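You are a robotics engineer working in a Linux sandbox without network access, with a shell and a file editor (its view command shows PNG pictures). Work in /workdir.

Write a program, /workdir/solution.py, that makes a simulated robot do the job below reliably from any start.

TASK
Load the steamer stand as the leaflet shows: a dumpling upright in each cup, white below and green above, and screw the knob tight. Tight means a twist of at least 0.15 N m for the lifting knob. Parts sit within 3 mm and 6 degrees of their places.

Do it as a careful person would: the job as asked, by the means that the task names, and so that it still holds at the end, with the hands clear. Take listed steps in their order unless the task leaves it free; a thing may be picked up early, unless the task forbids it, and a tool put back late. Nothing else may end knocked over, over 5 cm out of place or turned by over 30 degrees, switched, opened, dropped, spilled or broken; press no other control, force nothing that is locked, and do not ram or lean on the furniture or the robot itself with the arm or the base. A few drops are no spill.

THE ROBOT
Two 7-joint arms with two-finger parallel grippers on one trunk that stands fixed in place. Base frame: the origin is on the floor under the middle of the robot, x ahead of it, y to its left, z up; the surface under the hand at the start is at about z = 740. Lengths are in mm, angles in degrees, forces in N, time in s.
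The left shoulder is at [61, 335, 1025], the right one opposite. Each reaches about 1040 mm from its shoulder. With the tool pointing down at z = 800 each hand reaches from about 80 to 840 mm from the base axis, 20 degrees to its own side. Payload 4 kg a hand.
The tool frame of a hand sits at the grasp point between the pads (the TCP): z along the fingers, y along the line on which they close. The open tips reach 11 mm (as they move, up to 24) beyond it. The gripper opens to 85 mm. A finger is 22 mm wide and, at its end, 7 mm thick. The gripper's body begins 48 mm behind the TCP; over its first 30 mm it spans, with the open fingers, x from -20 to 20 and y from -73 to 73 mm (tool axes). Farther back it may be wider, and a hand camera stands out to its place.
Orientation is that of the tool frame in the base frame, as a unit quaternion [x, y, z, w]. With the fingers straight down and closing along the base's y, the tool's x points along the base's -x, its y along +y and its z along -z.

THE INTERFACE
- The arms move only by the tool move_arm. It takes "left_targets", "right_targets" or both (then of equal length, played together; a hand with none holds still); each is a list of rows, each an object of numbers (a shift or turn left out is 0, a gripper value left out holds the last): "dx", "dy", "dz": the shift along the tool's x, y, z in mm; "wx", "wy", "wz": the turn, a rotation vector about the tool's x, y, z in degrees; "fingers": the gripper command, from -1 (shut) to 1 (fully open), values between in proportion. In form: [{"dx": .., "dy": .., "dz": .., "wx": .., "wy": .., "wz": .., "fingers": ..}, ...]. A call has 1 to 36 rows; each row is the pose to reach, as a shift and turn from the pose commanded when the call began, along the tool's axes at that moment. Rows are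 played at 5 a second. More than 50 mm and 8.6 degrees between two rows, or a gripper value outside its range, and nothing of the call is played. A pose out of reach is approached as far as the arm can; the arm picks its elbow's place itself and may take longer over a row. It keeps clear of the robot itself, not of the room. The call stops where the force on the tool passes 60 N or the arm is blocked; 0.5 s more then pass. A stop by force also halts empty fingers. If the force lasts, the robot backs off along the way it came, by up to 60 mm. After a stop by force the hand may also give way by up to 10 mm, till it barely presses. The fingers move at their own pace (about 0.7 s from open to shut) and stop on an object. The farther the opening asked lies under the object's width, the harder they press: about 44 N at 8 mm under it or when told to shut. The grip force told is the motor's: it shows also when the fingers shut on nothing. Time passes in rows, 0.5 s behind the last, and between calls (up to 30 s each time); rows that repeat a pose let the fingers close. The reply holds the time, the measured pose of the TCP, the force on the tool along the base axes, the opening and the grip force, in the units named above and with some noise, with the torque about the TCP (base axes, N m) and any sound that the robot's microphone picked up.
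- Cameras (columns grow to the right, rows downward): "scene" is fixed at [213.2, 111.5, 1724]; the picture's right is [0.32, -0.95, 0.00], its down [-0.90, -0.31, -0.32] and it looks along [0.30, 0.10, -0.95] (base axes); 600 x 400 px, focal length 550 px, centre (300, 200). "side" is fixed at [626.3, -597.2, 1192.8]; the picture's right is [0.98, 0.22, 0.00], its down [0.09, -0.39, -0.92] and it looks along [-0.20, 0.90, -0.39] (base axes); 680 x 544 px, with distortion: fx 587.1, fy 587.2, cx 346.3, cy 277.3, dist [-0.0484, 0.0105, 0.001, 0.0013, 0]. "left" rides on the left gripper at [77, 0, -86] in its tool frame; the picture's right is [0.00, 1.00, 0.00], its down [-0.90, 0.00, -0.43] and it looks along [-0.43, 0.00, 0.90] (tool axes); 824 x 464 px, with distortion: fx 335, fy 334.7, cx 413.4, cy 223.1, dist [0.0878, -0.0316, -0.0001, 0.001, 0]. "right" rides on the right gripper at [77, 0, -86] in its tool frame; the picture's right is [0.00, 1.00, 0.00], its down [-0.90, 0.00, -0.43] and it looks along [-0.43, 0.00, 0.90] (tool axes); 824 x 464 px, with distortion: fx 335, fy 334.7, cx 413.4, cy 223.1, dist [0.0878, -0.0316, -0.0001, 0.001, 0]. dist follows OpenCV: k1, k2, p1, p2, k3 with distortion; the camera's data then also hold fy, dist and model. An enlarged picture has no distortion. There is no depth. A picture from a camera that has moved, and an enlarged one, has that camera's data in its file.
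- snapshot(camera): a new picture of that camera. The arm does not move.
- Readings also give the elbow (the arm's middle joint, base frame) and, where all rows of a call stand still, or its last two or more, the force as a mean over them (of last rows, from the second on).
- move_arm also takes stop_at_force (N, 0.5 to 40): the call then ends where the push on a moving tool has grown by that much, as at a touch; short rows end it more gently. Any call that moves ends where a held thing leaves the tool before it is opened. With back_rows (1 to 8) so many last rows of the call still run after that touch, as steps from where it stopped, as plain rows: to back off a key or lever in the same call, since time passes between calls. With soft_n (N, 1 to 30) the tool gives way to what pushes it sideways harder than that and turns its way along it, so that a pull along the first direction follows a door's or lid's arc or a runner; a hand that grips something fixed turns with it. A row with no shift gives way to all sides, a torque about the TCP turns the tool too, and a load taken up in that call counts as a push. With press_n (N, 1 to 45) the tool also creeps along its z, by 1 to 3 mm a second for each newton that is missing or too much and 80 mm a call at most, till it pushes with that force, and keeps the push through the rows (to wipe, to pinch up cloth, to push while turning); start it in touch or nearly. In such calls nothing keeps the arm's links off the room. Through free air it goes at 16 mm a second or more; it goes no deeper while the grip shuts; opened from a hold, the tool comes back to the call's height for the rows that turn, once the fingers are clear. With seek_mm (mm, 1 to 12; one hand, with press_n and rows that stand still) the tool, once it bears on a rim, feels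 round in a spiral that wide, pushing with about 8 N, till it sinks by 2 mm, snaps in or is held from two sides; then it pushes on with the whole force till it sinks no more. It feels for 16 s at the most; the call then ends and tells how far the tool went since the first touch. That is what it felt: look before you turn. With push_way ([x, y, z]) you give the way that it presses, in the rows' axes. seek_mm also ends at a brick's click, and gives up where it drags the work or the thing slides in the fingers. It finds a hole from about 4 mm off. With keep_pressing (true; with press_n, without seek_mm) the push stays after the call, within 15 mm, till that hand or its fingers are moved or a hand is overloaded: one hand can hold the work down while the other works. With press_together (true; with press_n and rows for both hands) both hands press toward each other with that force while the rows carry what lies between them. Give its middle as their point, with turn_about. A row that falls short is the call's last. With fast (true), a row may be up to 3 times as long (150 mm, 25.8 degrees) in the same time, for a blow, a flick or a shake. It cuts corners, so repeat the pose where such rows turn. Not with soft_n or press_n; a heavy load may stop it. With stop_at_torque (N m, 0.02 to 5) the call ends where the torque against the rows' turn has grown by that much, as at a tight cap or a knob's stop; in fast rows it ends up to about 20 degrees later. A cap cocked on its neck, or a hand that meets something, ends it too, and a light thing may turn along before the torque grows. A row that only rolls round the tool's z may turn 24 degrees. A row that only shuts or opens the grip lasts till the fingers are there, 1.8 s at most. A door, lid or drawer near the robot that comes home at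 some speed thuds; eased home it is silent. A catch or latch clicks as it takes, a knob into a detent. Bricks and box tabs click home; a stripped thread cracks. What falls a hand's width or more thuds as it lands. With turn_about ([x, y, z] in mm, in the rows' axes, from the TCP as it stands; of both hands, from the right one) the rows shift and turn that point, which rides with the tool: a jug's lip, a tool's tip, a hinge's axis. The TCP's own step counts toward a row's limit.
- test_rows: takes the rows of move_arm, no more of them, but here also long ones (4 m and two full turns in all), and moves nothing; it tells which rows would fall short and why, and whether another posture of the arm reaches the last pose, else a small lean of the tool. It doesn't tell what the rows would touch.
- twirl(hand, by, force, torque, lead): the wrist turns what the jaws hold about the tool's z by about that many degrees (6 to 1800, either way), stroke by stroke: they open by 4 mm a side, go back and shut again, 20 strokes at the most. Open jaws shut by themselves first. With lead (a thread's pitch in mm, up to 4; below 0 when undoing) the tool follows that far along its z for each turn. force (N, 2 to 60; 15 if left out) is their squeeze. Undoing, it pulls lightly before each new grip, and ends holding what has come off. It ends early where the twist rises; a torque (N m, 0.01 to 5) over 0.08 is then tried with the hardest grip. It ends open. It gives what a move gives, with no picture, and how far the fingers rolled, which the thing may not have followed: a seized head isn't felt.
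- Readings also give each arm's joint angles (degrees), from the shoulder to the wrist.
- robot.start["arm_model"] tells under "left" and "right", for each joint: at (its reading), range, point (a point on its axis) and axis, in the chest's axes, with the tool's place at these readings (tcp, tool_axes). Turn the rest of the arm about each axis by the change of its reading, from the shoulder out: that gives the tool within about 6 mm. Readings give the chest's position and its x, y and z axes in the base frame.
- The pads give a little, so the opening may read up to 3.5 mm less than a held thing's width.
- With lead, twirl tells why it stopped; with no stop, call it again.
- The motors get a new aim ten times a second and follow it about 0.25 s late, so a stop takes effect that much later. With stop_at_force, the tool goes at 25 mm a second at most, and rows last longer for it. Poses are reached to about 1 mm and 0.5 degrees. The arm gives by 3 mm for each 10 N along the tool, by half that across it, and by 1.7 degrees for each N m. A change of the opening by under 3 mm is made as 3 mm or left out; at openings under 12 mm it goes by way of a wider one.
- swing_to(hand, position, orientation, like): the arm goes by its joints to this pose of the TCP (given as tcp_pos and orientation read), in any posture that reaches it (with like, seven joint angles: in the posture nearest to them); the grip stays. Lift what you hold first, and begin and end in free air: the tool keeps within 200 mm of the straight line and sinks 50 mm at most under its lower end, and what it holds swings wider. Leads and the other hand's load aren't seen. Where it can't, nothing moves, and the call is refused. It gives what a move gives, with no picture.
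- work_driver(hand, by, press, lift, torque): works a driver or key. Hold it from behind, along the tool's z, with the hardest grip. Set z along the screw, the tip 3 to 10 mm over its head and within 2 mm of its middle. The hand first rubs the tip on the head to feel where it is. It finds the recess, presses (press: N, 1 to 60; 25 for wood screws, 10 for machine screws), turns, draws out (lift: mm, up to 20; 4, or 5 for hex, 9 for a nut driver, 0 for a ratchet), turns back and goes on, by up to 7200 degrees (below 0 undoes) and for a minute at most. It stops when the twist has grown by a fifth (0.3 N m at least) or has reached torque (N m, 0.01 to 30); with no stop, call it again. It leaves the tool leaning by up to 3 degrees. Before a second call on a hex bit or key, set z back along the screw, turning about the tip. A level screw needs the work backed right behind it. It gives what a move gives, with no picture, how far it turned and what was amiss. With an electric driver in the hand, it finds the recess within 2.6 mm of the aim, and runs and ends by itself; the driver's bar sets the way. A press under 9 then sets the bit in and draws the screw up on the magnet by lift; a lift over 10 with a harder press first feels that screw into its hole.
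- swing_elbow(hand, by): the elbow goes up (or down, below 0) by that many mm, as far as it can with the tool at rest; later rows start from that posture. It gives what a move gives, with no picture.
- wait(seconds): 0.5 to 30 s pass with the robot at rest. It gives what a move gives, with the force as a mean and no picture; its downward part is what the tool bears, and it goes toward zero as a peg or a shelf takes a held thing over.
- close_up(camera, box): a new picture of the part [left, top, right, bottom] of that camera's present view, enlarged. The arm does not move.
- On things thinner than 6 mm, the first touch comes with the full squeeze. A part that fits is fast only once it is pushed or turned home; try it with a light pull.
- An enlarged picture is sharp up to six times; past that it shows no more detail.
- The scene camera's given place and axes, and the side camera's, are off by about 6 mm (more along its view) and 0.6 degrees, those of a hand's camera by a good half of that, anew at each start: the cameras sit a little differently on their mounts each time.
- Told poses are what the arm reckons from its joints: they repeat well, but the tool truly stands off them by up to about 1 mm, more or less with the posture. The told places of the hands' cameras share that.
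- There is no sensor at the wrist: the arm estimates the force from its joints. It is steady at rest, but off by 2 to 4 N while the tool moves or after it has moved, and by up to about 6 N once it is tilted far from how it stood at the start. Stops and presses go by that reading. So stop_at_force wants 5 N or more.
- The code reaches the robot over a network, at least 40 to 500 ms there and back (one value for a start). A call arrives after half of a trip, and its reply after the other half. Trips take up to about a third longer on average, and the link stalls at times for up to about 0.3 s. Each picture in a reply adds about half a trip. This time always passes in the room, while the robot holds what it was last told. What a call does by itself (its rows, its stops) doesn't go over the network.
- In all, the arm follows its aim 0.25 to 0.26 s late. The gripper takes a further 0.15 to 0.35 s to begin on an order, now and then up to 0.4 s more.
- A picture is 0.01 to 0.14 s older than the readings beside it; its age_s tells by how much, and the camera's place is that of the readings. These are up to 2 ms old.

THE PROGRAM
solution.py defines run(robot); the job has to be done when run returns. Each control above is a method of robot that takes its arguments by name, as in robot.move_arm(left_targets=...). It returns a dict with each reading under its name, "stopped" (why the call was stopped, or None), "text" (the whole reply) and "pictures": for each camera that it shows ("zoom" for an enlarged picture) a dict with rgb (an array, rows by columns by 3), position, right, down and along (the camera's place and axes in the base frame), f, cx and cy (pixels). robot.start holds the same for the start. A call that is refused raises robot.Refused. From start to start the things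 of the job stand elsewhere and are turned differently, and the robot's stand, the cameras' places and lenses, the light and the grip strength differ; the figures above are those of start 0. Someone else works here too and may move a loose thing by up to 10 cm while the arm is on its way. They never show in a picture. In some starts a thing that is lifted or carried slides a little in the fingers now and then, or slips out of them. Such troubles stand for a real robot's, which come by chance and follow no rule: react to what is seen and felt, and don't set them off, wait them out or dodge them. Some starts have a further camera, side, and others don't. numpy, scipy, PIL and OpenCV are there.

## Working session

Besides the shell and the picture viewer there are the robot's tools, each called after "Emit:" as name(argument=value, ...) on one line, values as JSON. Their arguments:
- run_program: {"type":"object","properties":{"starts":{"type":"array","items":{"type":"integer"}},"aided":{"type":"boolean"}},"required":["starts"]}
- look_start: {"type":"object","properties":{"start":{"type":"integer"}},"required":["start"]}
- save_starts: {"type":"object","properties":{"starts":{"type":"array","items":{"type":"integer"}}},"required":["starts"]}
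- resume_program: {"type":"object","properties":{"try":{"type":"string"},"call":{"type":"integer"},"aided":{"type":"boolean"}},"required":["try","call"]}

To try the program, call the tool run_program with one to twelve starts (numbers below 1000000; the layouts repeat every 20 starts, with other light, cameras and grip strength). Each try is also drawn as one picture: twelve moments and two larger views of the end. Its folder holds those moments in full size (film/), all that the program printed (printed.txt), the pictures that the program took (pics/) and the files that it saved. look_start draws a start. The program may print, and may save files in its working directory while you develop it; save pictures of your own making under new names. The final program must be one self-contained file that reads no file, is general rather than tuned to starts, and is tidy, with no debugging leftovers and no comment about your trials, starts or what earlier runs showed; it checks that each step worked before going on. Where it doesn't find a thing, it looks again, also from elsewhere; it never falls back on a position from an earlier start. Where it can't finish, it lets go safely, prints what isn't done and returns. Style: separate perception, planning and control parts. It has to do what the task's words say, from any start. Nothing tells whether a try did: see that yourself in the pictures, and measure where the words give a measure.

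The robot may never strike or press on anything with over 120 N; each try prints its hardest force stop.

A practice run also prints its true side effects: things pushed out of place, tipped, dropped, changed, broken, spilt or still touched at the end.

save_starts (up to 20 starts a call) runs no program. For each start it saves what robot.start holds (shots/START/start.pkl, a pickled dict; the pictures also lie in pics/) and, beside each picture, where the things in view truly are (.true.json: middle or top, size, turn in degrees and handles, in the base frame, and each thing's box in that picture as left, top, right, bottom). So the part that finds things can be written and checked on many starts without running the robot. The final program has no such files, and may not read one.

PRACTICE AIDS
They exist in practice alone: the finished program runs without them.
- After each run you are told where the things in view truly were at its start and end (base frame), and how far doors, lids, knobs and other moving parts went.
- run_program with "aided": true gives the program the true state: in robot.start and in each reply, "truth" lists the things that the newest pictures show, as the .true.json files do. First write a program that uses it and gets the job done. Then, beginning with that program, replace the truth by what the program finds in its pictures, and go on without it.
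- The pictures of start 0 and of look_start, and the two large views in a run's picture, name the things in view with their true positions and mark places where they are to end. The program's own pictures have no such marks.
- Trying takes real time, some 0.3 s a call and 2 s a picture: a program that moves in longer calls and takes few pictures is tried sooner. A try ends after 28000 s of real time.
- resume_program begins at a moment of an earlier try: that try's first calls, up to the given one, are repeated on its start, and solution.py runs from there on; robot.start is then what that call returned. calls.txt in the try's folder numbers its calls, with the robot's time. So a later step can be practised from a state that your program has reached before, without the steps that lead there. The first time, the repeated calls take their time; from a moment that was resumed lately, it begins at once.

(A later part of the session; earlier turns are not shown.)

```bash
cd /workdir; cat src/c_plan.py
```

```text
# =============================================================================
# Planning
# =============================================================================


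class Failure(Exception):
    """The job cannot be finished."""


class Mishap(Exception):
    """Something did not go as planned; the step may be tried anew."""


class Astray(Mishap):
    """A mishap which shows that things are no longer where they were seen."""


@dataclass
class Grasp:
    """A tool pose that takes a part, and the openings that hold and clear the part there."""
    tool: np.ndarray
    width: float
    opening: float
    proper: bool                # whether the part can be fitted with this hold
    slide: np.ndarray = None    # level shift by which the hand comes in under an overhang


@dataclass
class Load:
    """A part in the fingers, and its pose in the tool frame."""
    part: Part
    held: np.ndarray
    grasp: Grasp
    setbacks: int = 0

    @property
    def points(self):
        kind = self.part.kind
        return carry(self.held, np.vstack([circle(height, kind.radius, 16) for height in (0.0, kind.height)]))


class World:
    """What is known about the table: where things stand, where lost ones were last, and what to keep off."""

    def __init__(self, room):
        self.room, self.table = room, NOMINAL_TABLE
        self.stand, self.loose, self.fitted, self.traces = None, [], [], []
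        self.boards, self.pegs = [], []

    def furnish(self, stand, loose):
        """Note the things as they are laid out; those that are raised stand on boards, the steel ones on pegs."""
        self.stand, self.loose = stand, loose
        raised = [part for part in loose if part.pose[2, 3] > self.table + BOARD_HEIGHT / 2]
        self.boards = [part.pose[:2, 3] for part in raised]
        self.pegs = [part.pose[:2, 3] for part in raised if part.kind not in DUMPLINGS]
        self.room.explain([stand, *loose])

    @property
    def remaining(self):
        """The kinds of the parts that are still to be fitted, in their order."""
        kinds = list(STEPS)
        for part in self.fitted:
            kinds.remove(part.kind)
        return kinds

    @property
    def top_plate(self):
        return next((part for part in reversed(self.fitted) if part.kind is PLATE), None)

    @property
    def post_top(self):
        return self.table + POST_HEIGHT

    @property
    def stack_top(self):
        """The point on the post up to which sleeves and plates are stacked."""
        stack = sum(HUB_HEIGHT if part.kind is PLATE else part.kind.height
                    for part in self.fitted if part.kind in (PLATE, *SLEEVES))
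        return self.stand.pose[:3, 3] + (STAND.height + stack) * UP

    @property
    def cups(self):
        return carry(self.top_plate.pose, CUPS) if self.top_plate else np.zeros((0, 3))

    def in_cup(self, cup):
        return next((part for part in self.fitted if np.linalg.norm(part.pose[:3, 3] - cup) < 15.0), None)

    def place_for(self, kind):
        """Where the next part, of a given kind, is to stand."""
        if kind in DUMPLINGS:
            return next(cup for cup in self.cups if self.in_cup(cup) is None)
        return self.stack_top + THREAD_LENGTH * (kind is KNOB) * UP

    def floor_under(self, part):
        """The height that fingers meet beside a part."""
        lowest = max(part.surface[:, 2].min(), self.table)
        floors = [other.pose[2, 3] + FLOOR_HEIGHT for other in [*self.loose, *self.fitted]
                  if other.kind is PLATE and apart(other.pose, part.pose) < RIM_RADIUS]
        return max([lowest] + [floor for floor in floors if floor < lowest + FLOOR_HEIGHT + 2.0])

    def move_stand(self, motion):
        for part in [self.stand, *self.fitted]:
            part.pose = motion @ part.pose

    def lose(self, part, *more_poses):
        """Count a part as lost, last known at its pose and then at any further ones."""
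        (self.loose if part in self.loose else self.fitted).remove(part)
        self.traces += [Part(part.kind, where) for where in (part.pose, *more_poses)]

    def obstacles(self, but=None):
        """Upright rings (x, y, inner radius, outer radius, bottom, top) round the post and all things but one."""
        rings = [(*self.stand.pose[:2, 3], 0.0, POST_RADIUS, self.table, self.post_top)]
        rings += [(*peg, 0.0, POST_RADIUS, self.table, self.table + PEG_HEIGHT) for peg in self.pegs]
        rings += [(*spot, 0.0, 25.0, self.table, self.table + CLUTTER_HEIGHT) for spot in self.room.clutter]
        for part in [self.stand, *self.loose, *self.fitted]:
            if part is not but:
                kind, (x, y, z) = part.kind, part.middle
                lean = math.sin(math.radians(tilt(part.pose)))
                radius = kind.radius + lean * max(kind.height / 2 - kind.radius / 2, 0.0)
                half = kind.height / 2 * abs(part.pose[2, 2]) + lean * kind.radius
                inner, bottom = (RIM_RADIUS - 1.5, z - half + 5.0) if kind is PLATE else (0.0, z - half)
                rings.append((x, y, inner, radius, bottom, z + half))
        return np.array(rings)


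def ring_gap(points, rings, overhangs=False):
    """How far points keep from rings; unless overhangs are allowed for, each ring reaches down to the table."""
    low, high = points.min(0), points.max(0)
    rings = rings[np.all(np.maximum(low[:2] - rings[:, :2], rings[:, :2] - high[:2]) < rings[:, 3:4] + 20.0, axis=1)]
    _, _, inner, outer, bottom, top = rings.T
    radial = np.linalg.norm(points[:, None, :2] - rings[:, :2], axis=2)
    open_middle = (inner > 0) & (low[2] > bottom - 2.0)
    across = np.maximum(radial - outer, np.where(open_middle, inner - radial, -99.0))
    above = np.maximum(points[:, 2:] - top, bottom - points[:, 2:] if overhangs else -99.0)
    outside = np.hypot(np.maximum(across, 0), np.maximum(above, 0))
    return (outside + np.minimum(np.maximum(across, above), 0)).min(initial=99.0)


@functools.lru_cache(maxsize=None)
def hand_points(opening):
    """Points on the hand's surface, in the tool frame; densest at the fingertips."""
    clouds = []
    for box in hand_boxes(opening):
        step = 5.0 if box[2][1] > -20 else 9.0 if box[2][1] > -90 else 30.0
        axes = [np.linspace(a, b, math.ceil((b - a) / step) + 1) for a, b in box]
        cloud = np.stack(np.meshgrid(*axes), -1).reshape(-1, 3)
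        clouds.append(cloud[np.any((cloud == cloud.min(0)) | (cloud == cloud.max(0)), axis=1)])
    return np.vstack(clouds)


@functools.lru_cache(maxsize=None)
def headroom(opening, pitch):
    """How high over a floor the TCP has to stay: the fingertips keep just clear, the rest well clear."""
    points = hand_points(opening)
    return float((np.where(points[:, 2] > -20.0, 1.5, 8.0) - carry(tool_pose((0, 0, 0), 0.0, pitch), points)[:, 2]).max())


def cheapest(options):
    """The choice of the least cost among (cost, choice) pairs."""
    return min(options, key=lambda option: option[0])[1]


class Planner:
    """Chooses hand poses and ways that the arm reaches and that keep it off other things."""

    REACH = (272.0, 700.0)
    WRIST_TURN = 145.0
    ROOMY = 12.0
    UPRIGHT = 10.0
    YAWS = np.arange(0.0, 360.0, 15.0)
    PITCHES = (0, 10, -10, 20, -20, 30, -30)
    MAKESHIFT_PITCHES = (0, 15, -15, 30, -30, -37, -42, 42, 49, 55)
    RESTING_PITCHES = range(-44, 57, 2)

    def __init__(self, world, linkage):
        self.world, self.linkage, self.failed = world, linkage, []

    # ----- Reach and clearance -----

    @property
    def travel_height(self):
        """Height at which fingertips and loads pass over everything."""
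        tops = [part.surface[:, 2].max() for part in [*self.world.loose, *self.world.fitted]]
        return max(self.world.post_top + 24.0, max(tops, default=0.0) + 18.0)

    def wrist_offset(self, tool):
        return tool[:3, 3] - WRIST_LENGTH * tool[:3, 2] - self.linkage.shoulder

    def wrist_turn(self, tool):
        """The last joint's angle off the middle of its range, with the elbow up."""
        return wrap(bearing(self.wrist_offset(tool)) + 180.0 - tool_angles(tool)[0])

    def strain(self, tool):
        """By how much a pose lies outside the arm's comfortable range; 0 inside."""
        distance = np.linalg.norm(self.wrist_offset(tool))
        return (max(self.REACH[0] - distance, distance - self.REACH[1], 0.0)
                + max(abs(self.wrist_turn(tool)) - self.WRIST_TURN, 0.0))

    def overhead(self, tool):
        return at_height(tool, self.world.post_top + 74.0)

    def reaches(self, tool):
        """Whether the arm comes down to a pose with no joint near its stop."""
        low, high = self.linkage.limits.T
        postures = (self.linkage.posture(where) for where in (tool, self.overhead(tool)))
        return all(joints is not None and np.all((joints > low + 4.0) & (joints < high - 4.0)) for joints in postures)

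    def room_gaps(self, points):
        """How far points keep from the leaflet (along x) and from the wall (along y)."""
        room = self.world.room
        x, y, z = points.T
        before = room.leaflet_foot + (z - self.world.table) * math.tan(math.radians(LEAFLET_LEAN)) - x
        beside = np.maximum(room.leaflet_span[0] - y, y - room.leaflet_span[1])
        return np.array([np.maximum(before, beside).min(), room.wall - y.max()])

    def clearance(self, tool, opening, rings, overhangs=False):
        points = carry(tool, hand_points(opening))
        low = points[points[:, 2] < max(rings[:, 5].max() + self.ROOMY, points[:, 2].min() + 1.0)]
        return min(self.room_gaps(points).min(), ring_gap(low, rings, overhangs))

    def cost(self, tool, opening, rings, slide=None):
        """Cost of coming straight down from the travel height to a pose, or beside it and then sliding in."""
        entry = tool if slide is None else shifted(tool, -slide)
        strain = max(self.strain(tool), self.strain(self.overhead(entry)))
        if strain > 40.0:
            return 1000.0 + strain
        gap = self.clearance(entry, opening, rings)
        for share in () if slide is None else (0.5, 1.0):
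            gap = min(gap, self.clearance(shifted(entry, share * slide), opening, rings, overhangs=True))
        return (3.0 * strain + max(self.ROOMY - gap, 0.0) + 10.0 * max(3.0 - gap, 0.0)
                + abs(self.wrist_turn(tool)) / 100.0)

    def aversion(self, tool):
        """Cost of repeating a grasp that has failed."""
        return 25.0 * sum(difference(tool, other)[0] < 35.0 and abs(tool[:3, 1] @ other[:3, 1]) > 0.93
                          for other in self.failed)

    @staticmethod
    def in_sight(tool, point, rings):
        """Whether nothing stands between the hand camera and a point."""
        ray = carry(tool, CAMERA) - point
        return ring_gap(point + np.arange(12.0, np.linalg.norm(ray), 5.0)[:, None] * unit(ray), rings, True) > 4.0

    # ----- Ways through free air -----

    def shortfall(self, tool, body):
        """By how much a body that rides on the tool is too near the leaflet or the wall, or too low to travel."""
        points = carry(tool, body)
        return np.maximum(np.r_[20.0 - self.room_gaps(points), self.travel_height - points[:, 2].min()], 0.0)

    def raised(self, tool, body):
        return shifted(tool, self.shortfall(tool, body)[2] * UP)

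    def cleared(self, tool, body):
        tool = self.raised(tool, body)
        return shifted(tool, -self.shortfall(tool, body) * (1, 1, 0))

    def route(self, joints, goal, body, depth=0):
        """Stations (tool pose, joints) by which the arm swings to a goal, clear of everything."""
        last = self.linkage.posture(goal)
        if last is None or depth > 5:
            raise Mishap("the arm finds no way there")
        path = [self.linkage.forward(joints + (last - joints) * share)[0] for share in np.linspace(0, 1, 17)]
        lacks = np.array([self.shortfall(tool, body) for tool in path])
        excess = (lacks - np.maximum(lacks[0], lacks[-1]) - (3.0, 3.0, 6.0)).max(1)
        if excess.max() < 0.0:
            return [(goal, last)]
        worst = np.argmax(excess)
        via = shifted(path[worst], (lacks[worst] + 15.0 * (lacks[worst] > 0)) * (-1, -1, 1))
        first = self.route(joints, via, body, depth + 1)
        return first + self.route(first[-1][1], goal, body, depth + 1)

    # ----- Places to look from, and to look at -----

    def viewpoint(self, spot, body, wrist_turn, pitch, height):
        """A tool pose, some height over a spot, from which the camera looks at that spot."""
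        tool = tool_pose(spot + height * UP, bearing(spot - self.linkage.shoulder) + 180.0 - wrist_turn, pitch)
        camera, gaze = carry(tool, CAMERA), tool[:3, :3] @ GAZE
        seen = camera + gaze * (spot[2] - camera[2]) / gaze[2]
        return self.cleared(shifted(tool, spot - seen), body)

    def viewpoints(self, spot, body, choices):
        """Those of some (wrist turn, pitch, height) viewpoints that the arm reaches with ease."""
        tools = [self.viewpoint(spot, body, *choice) for choice in choices]
        return [tool for tool in tools if self.strain(tool) < 20.0]

    def three_sides(self, spot, body, but):
        """Up to three viewpoints, well apart, from which as little as possible hides a spot."""
        turns = (120, 0, -120, 60, -60, 150, -150, 90, -90, 30, -30)
        tools = self.viewpoints(spot, body, [(way, pitch, 110) for pitch in (-12, -30) for way in turns])
        rings, chosen = self.world.obstacles(but), []
        rings = rings[(rings[:, 2] > 0) | (np.linalg.norm(rings[:, :2] - spot[:2], axis=1) > rings[:, 3])]
        for tool in sorted(tools, key=lambda tool: not self.in_sight(tool, spot, rings)):
            if all(np.linalg.norm(carry(tool, CAMERA) - carry(other, CAMERA)) > 70.0 for other in chosen):
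                chosen.append(tool)
        return sorted(chosen[:3], key=self.wrist_turn)

    def scan(self, attempt):
        """Tool poses from which the camera sees the whole of the work, from the wall onwards."""
        x, height = ((420.0, 215.0), (350.0, 260.0), (470.0, 190.0))[attempt % 3]
        tools = [tool_pose((x, self.world.room.wall - back, self.world.table + height), 90.0)
                 for back in np.arange(80.0, 700.0, 140.0) + 35.0 * (attempt % 3)]
        return [tool for tool in tools if self.strain(tool) < 30.0]

    def peek(self, tool, body):
        """A pose like one over the stand, moved aside so that a held plate does not hide the stand."""
        post = self.world.stand.pose[:3, 3]
        options = []
        for swing in (0, 20, -20, 40, -40, 60, -60, 90, -90, 120, -120):
            turned = pose(post, turn(swing * UP)) @ pose(-post) @ tool
            aside = shifted(turned, 150.0 * unit((post - turned[:3, 3]) * (1, 1, 0)))
            options.append((self.strain(aside) + self.shortfall(aside, body)[:2].sum() + abs(swing) / 20.0, aside))
        return self.cleared(cheapest(options), body)

    def haunts(self, kind, leads, patches):
        """Points near which a lost part may have come to rest, likeliest first; leads and patches have been seen."""
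        world, post = self.world, self.world.stand.pose[:2, 3]
        traces = [trace.middle[:2] for trace in reversed(world.traces) if trace.kind is kind] or [post]
        patches = sorted(patches, key=lambda patch: np.linalg.norm(patch - traces[0]))
        near = [patch for patch in patches if np.linalg.norm(patch - traces[0]) < 130.0]
        spots = [*leads, *near, *traces, *(traces[0] + circle(0, 55.0, 6)[:, :2]), *world.cups[:, :2], *patches,
                 *(post + circle(0, 80.0, 8)[:, :2]), *(traces[0] + circle(0, 105.0, 12)[:, :2])]
        points = []
        for spot in spots:
            off_post = np.linalg.norm(spot - post)
            floors = [world.top_plate.pose[2, 3]] if world.top_plate and off_post < PLATE.radius else []
            if not floors or off_post > 55.0:
                floors.append(world.table)
            for floor in floors:
                point = np.r_[spot, floor + 22.0]
                if all(np.linalg.norm(point - other) > max(28.0, kind.radius) for other in points):
                    points.append(point)
        return points

    # ----- Grasps that fit a part, and poses that set it in its place -----

    @staticmethod
    def pinch(kind, spot, yaw, pitch, width=None):
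        """The tool pose whose pads meet at a spot."""
        tool = tool_pose(spot, yaw, pitch)
        return shifted(tool, -tool[:3, 2] * (tip_reach(width or kind.width) - kind.pinch_depth))

    def rim_pinch(self, plate, side, flipped):
        """The tool pose that pinches a plate's rim; side is an angle in the plate's own axes."""
        spot = RIM_RADIUS * heading(side) + PLATE.pinch_height * UP
        return plate @ self.pinch(PLATE, spot, side + (90.0 if flipped else -90.0), 0.0)

    def plate_goals(self, place):
        """The poses in which a plate is right: square to the robot, or to the plate below."""
        below = self.world.top_plate
        yaw = 0.0 if below is None else bearing(below.pose[:3, 0])
        return [pose(place, turn((yaw + quarter) * UP)) for quarter in (0, 90, 180, 270)]

    @staticmethod
    def plate_swing(start, goal):
        return abs(wrap(bearing(goal[:3, 0]) - bearing(start[:3, 0]))) / 60.0

    @staticmethod
    def release_lift(kind):
        """How far over its place a part is let go: the hand cannot follow the short sleeve all the way down."""
        return 25.0 * (kind is SHORT_SLEEVE) * UP

    def plate_takes(self, plate, place, rings):
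        """(Cost, tool pose) of ways to take a plate so that it can also be set at a place."""
        for quarter, offset, flipped in itertools.product((0, 90, 180, 270), (0.0, 22.5, 45.0), (False, True)):
            side = quarter + (offset if flipped else -offset)
            take = self.rim_pinch(plate.pose, side, flipped)
            put = min(self.cost(self.rim_pinch(goal, side, flipped), PLATE.opening, rings)
                      + self.plate_swing(plate.pose, goal) for goal in self.plate_goals(place))
            yield self.cost(take, PLATE.opening, rings) + self.aversion(take) + put + (offset == 0.0), take

    def upright_takes(self, part, place, rings):
        """(Cost, tool pose) of ways to take an upright part so that it can also be stood at a place."""
        kind, least = part.kind, math.inf
        here, there = carry(part.pose, kind.pinch_height * UP), place + self.release_lift(kind) + kind.pinch_height * UP
        for pitch in self.PITCHES:
            penalty = 0.3 * abs(pitch) + 2.0 * (pitch < 0)
            if penalty < least:
                put = min(self.cost(self.pinch(kind, there, yaw, pitch), kind.opening, rings) for yaw in self.YAWS)
                for take in [self.pinch(kind, here, yaw, pitch) for yaw in self.YAWS]:
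                    cost = (self.cost(take, kind.opening, rings) + self.aversion(take) + put + penalty
                            + 8.0 * (not self.in_sight(take, part.middle, rings)))
                    least = min(least, cost)
                    yield cost, take

    def grasp(self, part):
        """The proper grasp of a part; None if the part leans, lies or is hemmed in."""
        kind, rings, place = part.kind, self.world.obstacles(but=part), self.world.place_for(part.kind)
        if kind is PLATE:
            return Grasp(cheapest(self.plate_takes(part, place, rings)), kind.width, kind.opening, True)
        if tilt(part.pose) > self.UPRIGHT:
            return None
        tool = cheapest(self.upright_takes(part, place, rings))
        return Grasp(tool, kind.width, kind.opening, True) if self.clearance(tool, kind.opening, rings) > 0.5 else None

    def setting(self, load, place):
        """The pose in which a load best stands upright at a place."""
        kind, rings = load.part.kind, self.world.obstacles(but=load.part)
        grip = np.linalg.inv(load.held)
        if kind is PLATE:
            return min(self.plate_goals(place), key=lambda goal: self.plate_swing(load.part.pose, goal)
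                       + self.cost(goal @ grip, kind.opening, rings))
        goals = [pose(place, turn((yaw - tool_angles(grip)[0]) * UP)) for yaw in self.YAWS]
        return min(goals, key=lambda goal: self.cost(shifted(goal @ grip, self.release_lift(kind)), kind.opening, rings))

    def in_place(self, kind, where):
        """Whether a pose, as measured, is well within the next place of a kind; the post centres what is on it."""
        place = self.world.place_for(kind)
        askew = min(difference(goal, where)[1] for goal in self.plate_goals(place)) if kind is PLATE else tilt(where)
        allowed = 0.75 * PLACE_TOLERANCE if kind in DUMPLINGS else POST_RADIUS
        return np.linalg.norm(where[:3, 3] - place) < allowed and askew < 0.75 * TURN_TOLERANCE

    def knob_pinch(self, knob):
        """The tool pose from which the knob is twirled, with the wrist wound back for a stroke."""
        spot = carry(knob.pose, KNOB.pinch_height * UP)
        return self.pinch(KNOB, spot, bearing(spot - self.linkage.shoulder) + 180.0 + 100.0, 0.0)

    def lowest_on_post(self, tool, kind):
        """A pose, raised till the hand's body clears the post that rises between the fingers."""
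        post = self.world.obstacles()[:1]
        while self.clearance(tool, kind.width, post) < 2.0 and tool[2, 3] < self.travel_height:
            tool = shifted(tool, UP)
        return tool

    # ----- Picking up what has fallen, and standing it on a spare spot -----

    def first_reached(self, options):
        """The cheapest of some (cost, tool pose, choice) triples whose pose the arm reaches."""
        for cost, tool, choice in sorted(options, key=lambda option: option[0])[:60]:
            if cost < 1000.0 and self.reaches(tool):
                return choice
        raise Mishap("the arm finds no way there")

    def righting(self, kind, held, width):
        """The cost and the tool pose of setting a load on a floor at the origin, as nearly upright as may be."""
        tools = [tool_pose((0, 0, 0), 0.0, pitch) for pitch in self.RESTING_PITCHES]
        ups = np.array([tool[2, :3] for tool in tools])
        stance = -(carry(held, kind.surface) @ ups.T).min(0)
        drop = np.maximum([headroom(round(width), pitch) for pitch in self.RESTING_PITCHES] - stance, 0.0)
        upright = ups @ held[:3, 2]
        lean = np.degrees(np.arccos(np.clip(np.abs(upright) if kind in SLEEVES else upright, -1.0, 1.0)))
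        rights_itself, lies_at = (48.0, 128.0) if kind in DUMPLINGS else (8.0, 85.0)
        costs = np.where(lean < rights_itself, 18.0 * lean / rights_itself, 40.0 + 0.3 * np.abs(lean - lies_at))
        costs += drop ** 2 + np.abs(self.RESTING_PITCHES) / 50.0
        best = np.argmin(costs)
        middle = carry(tools[best] @ held, kind.height / 2 * UP)
        return costs[best], shifted(tools[best], (-middle[0], -middle[1], stance[best] + drop[best]))

    def makeshift_grasps(self, part):
        """(Cost, grasp) of the ways to pinch a part in any attitude between fingers that close level."""
        kind, axis, points, floor = part.kind, part.pose[:3, 2], part.surface, self.world.floor_under(part)
        holds = kind.height * np.array([0.5, 0.3, 0.7]) if kind in SLEEVES else [kind.pinch_height]
        for yaw, hold in itertools.product(bearing(axis) + self.YAWS, holds):
            line, spot = heading(yaw + 90.0), carry(part.pose, hold * UP)
            slant, spread = abs(line @ axis), (points - spot) @ line
            if kind not in DUMPLINGS and 0.15 < slant < 0.97:
                continue
            width = np.ptp(spread) - DUMPLING_GIVE * (kind in DUMPLINGS)
            for pitch in self.MAKESHIFT_PITCHES:
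                tool = self.pinch(kind, spot + (spread.min() + spread.max()) / 2 * line, yaw, pitch, width)
                back = max(floor + headroom(round(width), pitch) - tool[2, 3], 0.0) / -tool[2, 2]
                if back < max(kind.pinch_depth - 2.5, 3.0):
                    tool = shifted(tool, -back * tool[:3, 2])
                    cost = 15.0 * slant + abs(hold - holds[0]) / 2.0 + back + abs(pitch) / 50.0
                    yield cost, Grasp(tool, width, round(np.ptp(spread) + 9.0), False)

    def salvage(self, part):
        """The makeshift grasp by which a part is best picked up and turned upright."""
        world, rings, options = self.world, self.world.obstacles(but=part), []
        overhung = (world.top_plate is not None and part.middle[2] < world.top_plate.pose[2, 3]
                    and apart(part.pose, world.stand.pose) < PLATE.radius + 50.0)
        for cost, grasp in self.makeshift_grasps(part):
            cost += self.righting(part.kind, np.linalg.inv(grasp.tool) @ part.pose, grasp.width)[0]
            ahead = grasp.tool[:3, 2] * (1, 1, 0)
            for slide in (None, 45.0 * unit(ahead)) if overhung and np.linalg.norm(ahead) > 0.4 else (None,):
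                total = (cost + self.cost(grasp.tool, grasp.opening, rings, slide) + self.aversion(grasp.tool)
                         + 5.0 * (slide is not None))
                options.append((total, grasp.tool, replace(grasp, slide=slide)))
        return self.first_reached(options)

    def spare_spots(self, kind, rings):
        """Points of the bare table, within easy reach, that have the most room round them."""
        world, chosen = self.world, []
        things = np.vstack([rings[:, [0, 1, 3]]] + [(*board, 45.0) for board in world.boards])
        spots = np.c_[world.room.spots, np.full(len(world.room.spots), world.table)]
        reach = np.linalg.norm((spots - self.linkage.shoulder)[:, :2], axis=1)
        spots = spots[(reach > 260.0) & (reach < 620.0)]
        room = np.minimum((np.linalg.norm(spots[:, None, :2] - things[:, :2], axis=2) - things[:, 2]).min(1),
                          [self.room_gaps(spot[None]).min() - 20.0 for spot in spots]) - kind.radius
        for index in np.argsort(-room):
            if room[index] > 8.0 and all(np.linalg.norm(spots[index] - other) > 70.0 for other, _ in chosen):
                chosen.append((spots[index], room[index]))
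        return chosen[:10]

    def resting(self, load, now):
        """The tool pose that sets a load down on a spare spot; one that will lie is laid handy for a new grasp."""
        kind, opening, rings = load.part.kind, load.grasp.opening, self.world.obstacles(but=load.part)
        stance, options = self.righting(kind, load.held, load.grasp.width)[1], []
        for (spot, room), yaw in itertools.product(self.spare_spots(kind, rings), self.YAWS):
            tool = pose(spot, turn(yaw * UP)) @ stance
            cost = (self.cost(tool, opening, rings) + max(45.0 - room, 0.0) / 3.0 + apart(tool, now) / 100.0
                    + self.aversion(tool))
            axis = (tool @ load.held)[:3, 2]
            if -0.9 < axis[2] < 0.6:
                anew = [self.pinch(kind, spot + 15.0 * UP, bearing(way * axis), 45.0 * way) for way in (1, -1)]
                cost += min(self.cost(other, opening, rings) for other in anew)
                cost += 20.0 * (axis[:2] @ (spot - self.linkage.shoulder)[:2] > 0)
            options.append((cost, tool, tool))
        return self.first_reached(options)
```

```bash
cd /workdir; cat src/d_control.py; cat src/x_dev.py; cat src/y_inject.py
```

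```text
# =============================================================================
# Control
# =============================================================================


class Arm:
    """One arm, moved by absolute tool poses."""

    MAX_ROWS, ROW_TURN = 35, 4.0

    def __init__(self, robot, side):
        self.robot, self.side, self.reply = robot, side, robot.start
        self.linkage = Linkage(robot.start, side)

    def reading(self, name):
        return self.reply[f"{self.side}_{name}"]

    @property
    def pose(self):
        return pose(self.reading("tcp_pos"), Rotation.from_quat(self.reading("orientation")).as_matrix())

    @property
    def joints(self):
        return np.array(self.reading("joint angles"))

    @property
    def width(self):
        return self.reading("width")

    @property
    def squeeze(self):
        return self.reading("grasp_force")

    def _done(self, reply):
        self.reply = reply
        return reply["stopped"]

    def _rows(self, rows, **options):
        return self._done(self.robot.move_arm(**{f"{self.side}_targets": rows}, **options))

    def move(self, target, step=20.0, **options):
        """Go straight to a pose by steps of some length; tell why the arm stopped early, if it did."""
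        change = np.linalg.inv(self.pose) @ target
        shift, twist = change[:3, 3], Rotation.from_matrix(change[:3, :3]).as_rotvec(degrees=True)
        count = math.ceil(max(np.linalg.norm(shift) / step, np.linalg.norm(twist) / self.ROW_TURN, 1.0))
        shares = np.arange(1, min(count, self.MAX_ROWS) + 1) / count
        rows = [dict(zip(("dx", "dy", "dz", "wx", "wy", "wz"), (share * np.r_[shift, twist]).tolist()))
                for share in np.r_[shares, shares[-1]]]
        stopped = self._rows(rows, **options)
        return stopped if stopped or count <= self.MAX_ROWS else self.move(target, step, **options)

    def swing(self, target, joints):
        """Go by the joints to a pose in a given posture; tell why the arm stopped early, if it did."""
        orientation = Rotation.from_matrix(target[:3, :3]).as_quat().tolist()
        try:
            return self._done(self.robot.swing_to(hand=self.side, position=target[:3, 3].tolist(),
                                                  orientation=orientation, like=joints.tolist()))
        except self.robot.Refused:
            path = [self.linkage.forward(between)[0] for between in np.linspace(self.joints, joints, 7)[1:-1]]
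            return next(filter(None, map(self.move, [*path, target])), None)

    def grip(self, opening):
        command = float(np.clip(2 * opening / FULL_OPENING - 1, -1, 1))
        for _ in range(3):
            if not self._rows([{"fingers": command}] * 2) or abs(self.width - opening) < 3.0:
                break
        self._done(self.robot.wait(seconds=0.5))

    def seek(self, force, radius):
        """Feel round for a hole under the tool, pressing straight down."""
        return self._rows([{}] * 3, press_n=force, seek_mm=radius, push_way=(-UP @ self.pose[:3, :3]).tolist())

    def twirl(self, angle, torque):
        return self._done(self.robot.twirl(hand=self.side, by=angle, force=15, torque=torque, lead=THREAD_PITCH))


class Eye:
    """The camera on an arm's hand."""

    def __init__(self, robot, arm):
        self.robot, self.arm, self.mount_error = robot, arm, np.eye(4)
        self.first = self._view(robot.start["pictures"][arm.side])
        self.mount = np.linalg.inv(arm.pose) @ self.first.told

    def _view(self, picture):
        return View(picture, self.arm.pose, self.arm.width, self.mount_error)

    def look(self):
        return self._view(self.robot.snapshot(camera=self.arm.side)["pictures"][self.arm.side])

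    def look_closely(self, point, zoom=2.5):
        size = np.array(self.first.rgb.shape[1::-1])
        pixel = self.first.project(point, self.arm.pose @ self.mount @ self.mount_error)
        corner = np.clip(pixel - size / zoom / 2, 0, size - size / zoom)
        reply = self.robot.close_up(camera=self.arm.side, box=np.r_[corner, corner + size / zoom].tolist())
        return self._view(reply["pictures"]["zoom"])


# ---- development wrapper ----
import pickle, sys, traceback, time
LOG = []
_NAMES={'steamer stand':STAND,'steamer plate':PLATE,'short sleeve':SHORT_SLEEVE,'long sleeve':LONG_SLEEVE,'lifting knob':KNOB,'white potato dumpling':WHITE,'green potato dumpling':GREEN}
class Spy:
    def __init__(s, robot): s.r=robot; s.start=robot.start; s.Refused=robot.Refused; s.state=robot.start; s.truth=robot.start.get('truth',[]); s.n=0; s.elbow=0; s.rolled=0; s.te=0
    def __getattr__(s, name):
        def call(**k):
            rep=getattr(s.r,name)(**k); s.n+=1
            if name in('snapshot','close_up'):
                p=dict(list(rep['pictures'].values())[0]); p['rgb']=cv2.imencode('.png',p['rgb'])[1]
                f=sys._getframe(2); tags=[]
                while f and len(tags)<4: tags.append(f.f_code.co_name); f=f.f_back
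                s.truth=rep.get('truth',[])
                LOG.append(dict(tag='<'.join(tags),call=s.n,kind=(JOB.world.remaining or [KNOB])[0].name,err=JOB.hand.eye.mount_error,pic=p,truth=s.truth,state={a:b for a,b in s.state.items() if a not in('pictures','truth','text','arm_model')}))
            else:
                s.state=rep
                s.elbow=max(getattr(s,'elbow',0),rep['left_elbow'][1])
                if name=='twirl': s.rolled=getattr(s,'rolled',0)+rep['fingers rolled']; s.te=max(getattr(s,'te',0),rep['left_elbow'][1])
                if rep['stopped'] or rep.get('heard'): print(f"   #{s.n} t={rep['time_s']} {name} stop: {str(rep['stopped'])[:70]} | {rep.get('heard')} | tcp {rep['left_tcp_pos']} w {rep['left_width']} f {rep['left_grasp_force']} F {rep['left_contact_force']}")
            return rep
        return call
def _truth(kind,p):
    c=[t for t in SPY.truth if _NAMES.get(t['name']) is kind]
    if not c or p is None: return None
    m=carry(p,UP*(53 if kind is STAND else kind.height/2)); t=min(c,key=lambda t:np.linalg.norm(t['centre']-m))
    return f"err {np.round(m-t['centre'],1)} tilt {tilt(p):.1f}/{t['tilt']}"
def _all():
    T={}
    for e in LOG[-8:]:
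        if 'scan' in e['tag']: T.update({(t['name'],tuple(t['centre'])):t for t in e['truth'] if t['name'] in _NAMES})
    return ' '.join(_NAMES[t['name']].name[:2]+str([int(c) for c in t['centre']]+[t['tilt']]).replace(' ','') for t in T.values() if t['tilt'] or t['name']==next(k for k,v in _NAMES.items() if v is (JOB.world.remaining or [KNOB])[0]))
def _wrap(name,after):
    f=globals()[name]
    def g(*a,**k):
        r=f(*a,**k); after(r,*a,**k); return r
    globals()[name]=g
_who=lambda: sys._getframe(3).f_code.co_name+'<'+sys._getframe(4).f_code.co_name
_wrap('measure_standing',lambda r,v,kind,*a,**k: print(f"     #{SPY.n} standing {kind.name} {_who()} s={r.support:.2f} {_truth(kind,r.pose)}"))
_wrap('measure_held',lambda r,v,kind,T,w,g: print(f"     #{SPY.n} held {kind.name} s={r.support:.2f} w={w} f={JOB.arm.squeeze} slid {np.round((r.pose-g)[:3,3]@T[:3,:3],1)} {difference(g,r.pose,True)[1]:.1f} {_truth(kind,r.pose)}"))
_wrap('search_dumpling',lambda r,v,g,S: sys._getframe(2).f_code.co_name!='measure_held' and print(f"     #{SPY.n} cup {_who()} s={r.support:.2f} off {np.round((r.pose-g)[:2,3],1)} {_truth(JOB.world.remaining[0] if JOB.world.remaining[0] in DUMPLINGS else WHITE,r.pose)}"))
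_wrap('measure_height',lambda r,v,kind,g: print(f"     #{SPY.n} height {kind.name} {len(v)} {np.round(r[:3,3],1)} {_truth(kind,r)}"))
_wrap('find_plate',lambda r,v,g,reach: print(f"     #{SPY.n} plate {_who()} {None if r is None else np.round(difference(g,r),1)} {_truth(PLATE,r)}"))
_wrap('take_stock',lambda r,*a,**k: print(f"     #{SPY.n} stock",' '.join(p.kind.name[:2]+str(np.round([*p.pose[:3,3],tilt(p.pose)]).astype(int).tolist()).replace(' ','') for p in r)+'\n        truth '+_all()))
_wrap('calibrate',lambda r,S: print(f"     calib {len(S)} {np.round(r[0][:3,3],1)} table {r[1][2,3]:.1f} res {r[2]:.2f}"))
_init=Job.__init__
def _init2(s,robot):
    global JOB; JOB=s; _init(s,robot)
Job.__init__=_init2
_run=run
def run(robot):
    global SPY; SPY=Spy(robot); t0=time.process_time()
    try: _run(SPY)
    except Exception: traceback.print_exc(file=sys.stdout)
    finally: pickle.dump(LOG,open('log.pkl','wb'))
    print('END',SPY.n,SPY.state['time_s'],'tight',JOB.tight,'rolled',getattr(SPY,'rolled',0),'elbow',SPY.elbow,getattr(SPY,'te',0),'wall',JOB.world.room.wall,'cpu',round(time.process_time()-t0)); print(' '*2500+'.')
_wrap('search_fallen',lambda r,V,kind,c,S: print(f"     #{SPY.n} fallen {kind.name} at {np.round(c)} {len(V)}v s={r.support:.2f} -> {np.round(Part(kind,r.pose).middle)} {_truth(kind,r.pose)}"))
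def _mwrap(cls,name,after):
    f=getattr(cls,name)
    def g(*a,**k):
        r=f(*a,**k); after(r,*a,**k); return r
    setattr(cls,name,g)
def _g(s,part,g): return f"ang {np.round(tool_angles(g.tool))} w {g.width:.1f} gap {s.clearance(g.tool,g.opening,s.world.obstacles(part),True):.1f} slide {g.slide is not None}"
_mwrap(Planner,'salvage',lambda r,s,part: print(f"     salvage {part.kind.name} tilt {tilt(part.pose):.0f} {_g(s,part,r)}"))
_mwrap(Planner,'resting',lambda r,s,load,now: print(f"     resting {np.round(r[:3,3])} ang {np.round(tool_angles(r))} tilt {tilt(r@load.held):.0f}"))
_take=Job.take
def _take2(s,part,grasp,watchful):
    print(f"     take {part.kind.name} {_g(s.plan,part,grasp)} watch {watchful}"); return _take(s,part,grasp,watchful)
Job.take=_take2
_fetch=Job.fetch; _inj={}
CHANCE={SHORT_SLEEVE:.7,LONG_SLEEVE:.9,KNOB:.9,PLATE:.2,WHITE:.3,GREEN:.3}
def _fetch2(s,part):
    _fetch(s,part); w=s.world; n=len(w.fitted)
    rng=np.random.default_rng(int(abs(w.table*1e4))%100000+n)
    if s.hand.load is None or n in _inj: return
    _inj[n]=1
    if rng.random()>CHANCE[part.kind]: return
    how=rng.choice(['top','moving','moving','tilt','tilt','over']) if part.kind is not PLATE else rng.choice(['top','moving'])
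    T=s.arm.pose; width=s.arm.width; to=(w.stand.pose[:3,3]-T[:3,3])*[1,1,0]
    if how=='over': s.hand.go(shifted(T,to+rng.uniform(25,60)*heading(rng.uniform(0,360))))
    if how=='tilt':
        try: s.hand.go(tool_pose(T[:3,3]+to*rng.uniform(0,.3),bearing(T[:3,3]-s.arm.linkage.shoulder),-0) if 0 else tool_pose(T[:3,3]+to*rng.uniform(0,.3),bearing(T[:3,3]-s.arm.linkage.shoulder)+180,40))
        except Mishap as m:
            if s.hand.load is None: raise
    if how=='moving':
        d=to*rng.uniform(.1,.5); c=np.linalg.inv(T)@shifted(T,d); n=max(int(np.linalg.norm(d)/15),4); rows=[dict(dx=c[0,3]*i/n,dy=c[1,3]*i/n,dz=c[2,3]*i/n) for i in range(1,n+1)]
        for r in rows[-4:]: r['fingers']=2*part.kind.opening/85-1
        s.arm._rows(rows)
    s.arm.grip(part.kind.opening); s.arm.robot.wait(seconds=1.0); s.arm.grip(width if part.kind in DUMPLINGS else 0)
    print('DROP',part.kind.name,how,np.round(s.arm.pose[:3,3]))
    s.hand.check_load()
Job.fetch=_fetch2
```

```bash
cd /workdir; sed -n 1,330p src/e_job.py
```

```text
class Hand:
    """The working hand: moves that keep to the plan and watch over the load."""

    def __init__(self, arm, eye, plan):
        self.arm, self.eye, self.plan = arm, eye, plan
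        self.load, self.way_out = None, None

    @property
    def body(self):
        """Points on the hand and its load, in the tool frame."""
        hand = hand_points(round(self.arm.width))
        return hand if self.load is None else np.vstack([hand, self.load.points])

    @property
    def load_pose(self):
        return self.arm.pose @ self.load.held

    def _see_through(self, motion):
        """Make a motion, going on after a false alarm about the load."""
        for _ in range(4):
            stopped = motion()
            if not stopped:
                return
            if self.load is None or "held thing" not in stopped:
                break
            self.check_load()
        raise Mishap(stopped)

    def move(self, target, step=10.0):
        self._see_through(lambda: self.arm.move(target, step))

    def feel(self, target, step, force):
        """Creep towards a pose till something is touched; tell how far off it the tool has stayed."""
        stopped = self.arm.move(target, step, stop_at_force=force)
        if stopped and self.load is not None and "held thing" in stopped:
            self.check_load()
        return float(np.linalg.norm(self.arm.pose[:3, 3] - target[:3, 3]))

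    def lower(self, target, slack=3.5):
        """Go to a pose that should be free, or to within some slack of it, without pressing on what is in the way."""
        left = math.inf
        for _ in range(5):
            before, left = left, self.feel(target, 5.0, 7.0)
            if left < 1.5 or left > before - 1.5:
                break
        if left > slack:
            raise Astray("something is in the hand's way")

    def slide_in(self, target, slack):
        """Go in under an overhang, from which the hand has to come out again before it may rise."""
        self.way_out = shifted(self.arm.pose, 3.0 * UP)
        self.lower(target, slack)

    def rise(self):
        if self.way_out is not None:
            self.move(self.way_out, 5.0)
            self.way_out = None
        target = self.plan.raised(self.arm.pose, self.body)
        if target[2, 3] > self.arm.pose[2, 3] + 2.0:
            self.move(target)

    def open(self, opening):
        """Go up, and there set the empty fingers to an opening."""
        self.rise()
        if abs(self.arm.width - opening) > 1.0:
            self.arm.grip(opening)

    def go(self, goal):
        """Go up, and across to a pose or to the lowest one over it at which the hand may travel."""
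        self.rise()
        goal = self.plan.raised(goal, self.body)
        distance, angle = difference(self.arm.pose, goal)
        if distance > 20.0 or angle > 5.0:
            for station in self.plan.route(self.arm.joints, goal, self.body):
                self._see_through(lambda: self.arm.swing(*station))
        elif distance > 1.0 or angle > 0.5:
            self.move(goal)
        distance, angle = difference(self.arm.pose, goal)
        if distance > 5.0 or angle > 3.0:
            raise Mishap("the arm did not get there")

    def look_from(self, tool):
        self.go(tool)
        return self.eye.look()

    def looks_from(self, tools, point=None):
        """Views, whole or close on a point, from some poses; an empty hand skips those that it does not get to."""
        loaded = self.load is not None
        for tool in tools:
            try:
                self.go(tool)
            except Mishap:
                if loaded:
                    raise
            else:
                yield self.eye.look() if point is None else self.eye.look_closely(point, 2.0)

    def grips(self, kind):
        """Whether the fingers feel something of about a kind's width."""
        return self.arm.squeeze > 0.5 and self.arm.width > 0.5 * kind.width

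    def close_softly(self, width):
        """Close by stages on something that dents, and anew, a little farther, while it is not felt."""
        self.arm.grip(width + 6.8)
        for opening in (width, width - 0.4, width - 1.0):
            self.arm.grip(width + 3.4)
            self.arm.grip(opening)
            if self.arm.squeeze > 0.45:
                break

    def close_on(self, part, grasp):
        kind, held = part.kind, np.linalg.inv(self.arm.pose) @ part.pose
        if kind in DUMPLINGS:
            self.close_softly(grasp.width)
        else:
            self.arm.grip(0.0)
            if not self.grips(kind):
                self.arm.grip(grasp.opening)
                raise Astray(f"the fingers missed the {kind.name}")
        if kind is not PLATE:
            spread = carry(held, kind.surface)[:, 1]
            held[1, 3] -= (spread.min() + spread.max()) / 2
        self.load = Load(part, held, grasp)

    def see_load(self):
        """The load's pose, as far as a new picture and the fingers' feel bear it out."""
        kind, guess, felt = self.load.part.kind, self.load_pose, self.grips(self.load.part.kind)
        if kind not in DUMPLINGS and not felt:
            return None
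        if kind is PLATE:
            return find_plate(self.eye.look(), guess, 30.0)
        view = self.eye.look_closely(carry(guess, kind.height / 2 * UP))
        fit = measure_held(view, kind, self.arm.pose, self.arm.width, guess)
        if kind not in DUMPLINGS:
            return fit.pose if fit.support > LEAST_SUPPORT else None
        if fit.support > DUMPLING_SUPPORT and difference(guess, fit.pose)[0] > 1.6:
            return fit.pose
        return guess if felt or fit.support > 0.3 else None

    def check_load(self):
        """Measure how the load sits in the fingers, if it is still there."""
        load, found = self.load, self.see_load()
        if found is not None:
            load.held = np.linalg.inv(self.arm.pose) @ found
        elif not self.grips(load.part.kind):
            self.plan.world.lose(load.part, self.load_pose)
            self.load = None
            raise Astray(f"the {load.part.kind.name} slipped out of the fingers")
        elif load.grasp.proper:
            load.grasp.proper = False
            raise Mishap(f"the {load.part.kind.name} sits askew in the fingers")

    def release(self):
        """Let go of the load, which is then expected where the fingers held it."""
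        part, opening = self.load.part, self.load.grasp.opening
        part.pose, self.load = self.load_pose, None
        self.arm.grip(opening - 3.0 * (part.kind in DUMPLINGS))


class Scout:
    """Takes the empty hand's camera round, and keeps the world up to date with what it sees."""

    CALIBRATION_VIEWS = ((45, 0, 150), (45, 25, 130), (-45, -10, 150), (-45, 25, 190), (-130, 25, 130), (-130, 0, 150))
    SEARCH_VIEWS = ((0, 10, 200), (90, 10, 200), (-90, 10, 200), (45, 0, 260))
    SECOND_VIEWS = ((60, 10, 110), (-60, 10, 110))

    def __init__(self, hand, palette):
        self.hand, self.eye, self.plan, self.world = hand, hand.eye, hand.plan, hand.plan.world
        self.palette = palette

    def views(self, point, choices):
        return self.hand.looks_from(self.plan.viewpoints(point, self.hand.body, choices))

    # ----- The whole table -----

    def scan(self, attempt):
        self.hand.open(FULL_OPENING)
        views = list(self.hand.looks_from(self.plan.scan(attempt)))
        if len(views) < 2:
            raise Mishap("the camera does not get over the table")
        return views

    def survey(self, attempt):
        """Look the table over, calibrate the camera on a plate, and find all the parts."""
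        world, views = self.world, self.scan(attempt)
        plates = take_stock(views, self.palette, Room(views, self.palette), world.table, [PLATE] * 2)
        if not plates:
            raise Mishap("no plate is to be seen")
        self.calibrate(min(plates, key=lambda plate: plate.pose[1, 3]).pose)
        for view in views:
            view.mount_error = self.eye.mount_error
        world.room = Room(views, self.palette)
        parts = take_stock(views, self.palette, world.room, world.table, (STAND, *STEPS))
        stand = next((part for part in parts if part.kind is STAND), None)
        if stand is None:
            raise Mishap("the stand is not to be seen")
        world.furnish(stand, [part for part in parts if part is not stand])

    def calibrate(self, plate):
        self.eye.mount_error = np.eye(4)
        sightings = [(view.told, find_plate(view, plate, 25.0))
                     for view in self.views(plate[:3, 3], self.CALIBRATION_VIEWS)]
        sightings = [(camera, found) for camera, found in sightings if found is not None]
        if len(sightings) < 4:
            raise Mishap("the plate to calibrate on is not to be seen")
        error, plate, misfit = calibrate(sightings)
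        if misfit > 2.5:
            raise Mishap("the views of the plate do not agree")
        self.eye.mount_error, self.world.table = error, plate[2, 3]

    def restock(self, attempt):
        """Look the table over anew, and hunt for what is missing of the kind that is to be fitted next."""
        world, views = self.world, self.scan(attempt)
        with contextlib.suppress(Mishap):
            self.check_stand(next(iter(best_views(views, world.stand.middle)), views[0]))
            self.check_cups()
        kind = world.remaining[0]
        seen = take_stock(views, self.palette, world.room, world.table, world.remaining, [world.stand, *world.fitted])

        def among(part, others):
            return any(other.kind is part.kind and difference(other.pose, part.pose)[0] < 8.0 for other in others)

        leads = [part for part in seen if part.kind is kind and not among(part, world.loose)]
        world.traces[:0] = [part for part in world.loose if not among(part, seen)]
        world.loose = [part for part in seen if part not in leads]
        self.hunt(kind, views, [lead.pose[:2, 3] for lead in leads])

    def hunt(self, kind, views, leads):
        """Look closely wherever lost parts of a kind may have come to rest, till none is missing."""
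        world = self.world

        def missing():
            return world.remaining.count(kind) > sum(part.kind is kind for part in world.loose)

        place = pose(world.place_for(kind))
        if missing() and any(trace.kind is kind and apart(trace.pose, place) < 25.0 for trace in world.traces):
            found = self.seat(kind, self.views(place[:3, 3], self.SECOND_VIEWS))
            if found is not None and self.plan.in_place(kind, found):
                world.loose.append(Part(kind, found))
        small = [part for part in [*world.loose, *world.fitted] if part.kind is not PLATE]
        patches = [] if kind is PLATE else colour_spots(views, self.palette, kind, world.table + 14.0, world.room.area)
        patches = [patch for patch in patches if not world.room.on_leaflet(patch)
                   and all(np.linalg.norm(patch - part.middle[:2]) > part.kind.radius + 5.0 for part in small)]
        for point in self.plan.haunts(kind, leads, patches):
            found = self.search(kind, point) if missing() else None
            if found is not None:
                world.loose.append(Part(kind, found))
        if not missing():
            world.traces = [trace for trace in world.traces if trace.kind is not kind]

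    # ----- One loose part -----

    def search(self, kind, point, but=None):
        """The pose of a part that stands, leans or lies near a point and is none of the known ones but one."""
        known = [part for part in [*self.world.loose, *self.world.fitted]
                 if part is not but and (part.kind is PLATE) == (kind is PLATE)]
        self.hand.open(FULL_OPENING)
        return self.search_plate(point, known) if kind is PLATE else self.search_small(kind, point, known, but)

    def search_plate(self, point, known):
        for view in self.views(point, self.SEARCH_VIEWS[:2]):
            for height in point[2] + np.array([-20.0, 5.0, 30.0]):
                for fit in find_plates([view], height, (point[:2] - 120.0, point[:2] + 120.0)):
                    if all(difference(fit.pose, other.pose)[0] > 15.0 for other in known):
                        return fit.pose
        return None

    def search_small(self, kind, point, known, but):
        for reach, rise in ((35.0, 16.0), (12.0, 8.0)):
            shifts = (grid(LEVEL, reach, 1.5)[:, None] + grid([UP], rise, 2.0)).reshape(-1, 3)
            for other in known:
                shifts = shifts[np.linalg.norm(point + shifts - other.middle, axis=1)
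                                > 0.7 * (kind.radius + other.kind.radius)]
            views = list(self.hand.looks_from(self.plan.three_sides(point, self.hand.body, but), point))
            if len(views) < 2 or not len(shifts):
                return None
            fit = search_fallen(views, kind, point, shifts)
            found = Part(kind, fit.pose)
            if fit.support < LEAST_SUPPORT or np.linalg.norm(found.middle - point) < 10.0:
                break
            point = found.middle
        if (fit.support < FALLEN_SUPPORT or found.surface[:, 2].min() < self.world.table - 4.0
                or not self.palette.suits(found, views)):
            return None
        return pose(fit.pose[:3, 3]) if tilt(fit.pose) < 6.0 else fit.pose

    def examine(self, part):
        """Find out from several sides just how a loose part stands or lies."""
        found = self.search(part.kind, part.middle, part)
        if found is None:
            self.world.lose(part)
            raise Astray(f"the {part.kind.name} is not where it was")
        part.pose = found

    def sight(self, part, support, view=None, floors=()):
        """A part's pose in a view or in a new picture, if it stands about where it is expected."""
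        if part.kind is PLATE:
            return find_plate(view or self.eye.look(), part.pose, 25.0)
        fit = measure_standing(view or self.eye.look_closely(part.middle), part.kind, part.pose, floors)
        return fit.pose if fit.support > support else None

    def follow(self, part, support):
        """Bring a loose part's pose up to date by one look, and tell how it has moved; None if it is not seen."""
        found = self.sight(part, support, floors=[self.world.table, self.world.table + BOARD_HEIGHT])
        if found is None:
            return None
        old, part.pose = part.pose, found
        return found @ np.linalg.inv(old)

    # ----- The stand and what is on it -----

    def check_stand(self, view):
        """Follow the stand by its top plate or its disc; if it is not where it was, look for it."""
        world = self.world
        mark = world.top_plate or world.stand
        found = self.sight(mark, LEAST_SUPPORT, view)
        for view in self.views(mark.middle, self.SEARCH_VIEWS) if found is None else ():
            if mark.kind is PLATE:
                found = find_plate(view, mark.pose, 130.0)
                found = found if found is not None and abs(found[2, 3] - mark.pose[2, 3]) < 12.0 else None
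            else:
                fits = find_standing([view], self.palette, world.room, STAND, [world.table])
                found = next((fit.pose for fit in fits if fit.support > 0.5), None)
            if found is not None:
                break
        if found is None:
            raise Mishap("the stand is not to be seen")
        found = pose((*found[:2, 3], mark.pose[2, 3]), turn(bearing(found[:3, 0]) * UP))
```

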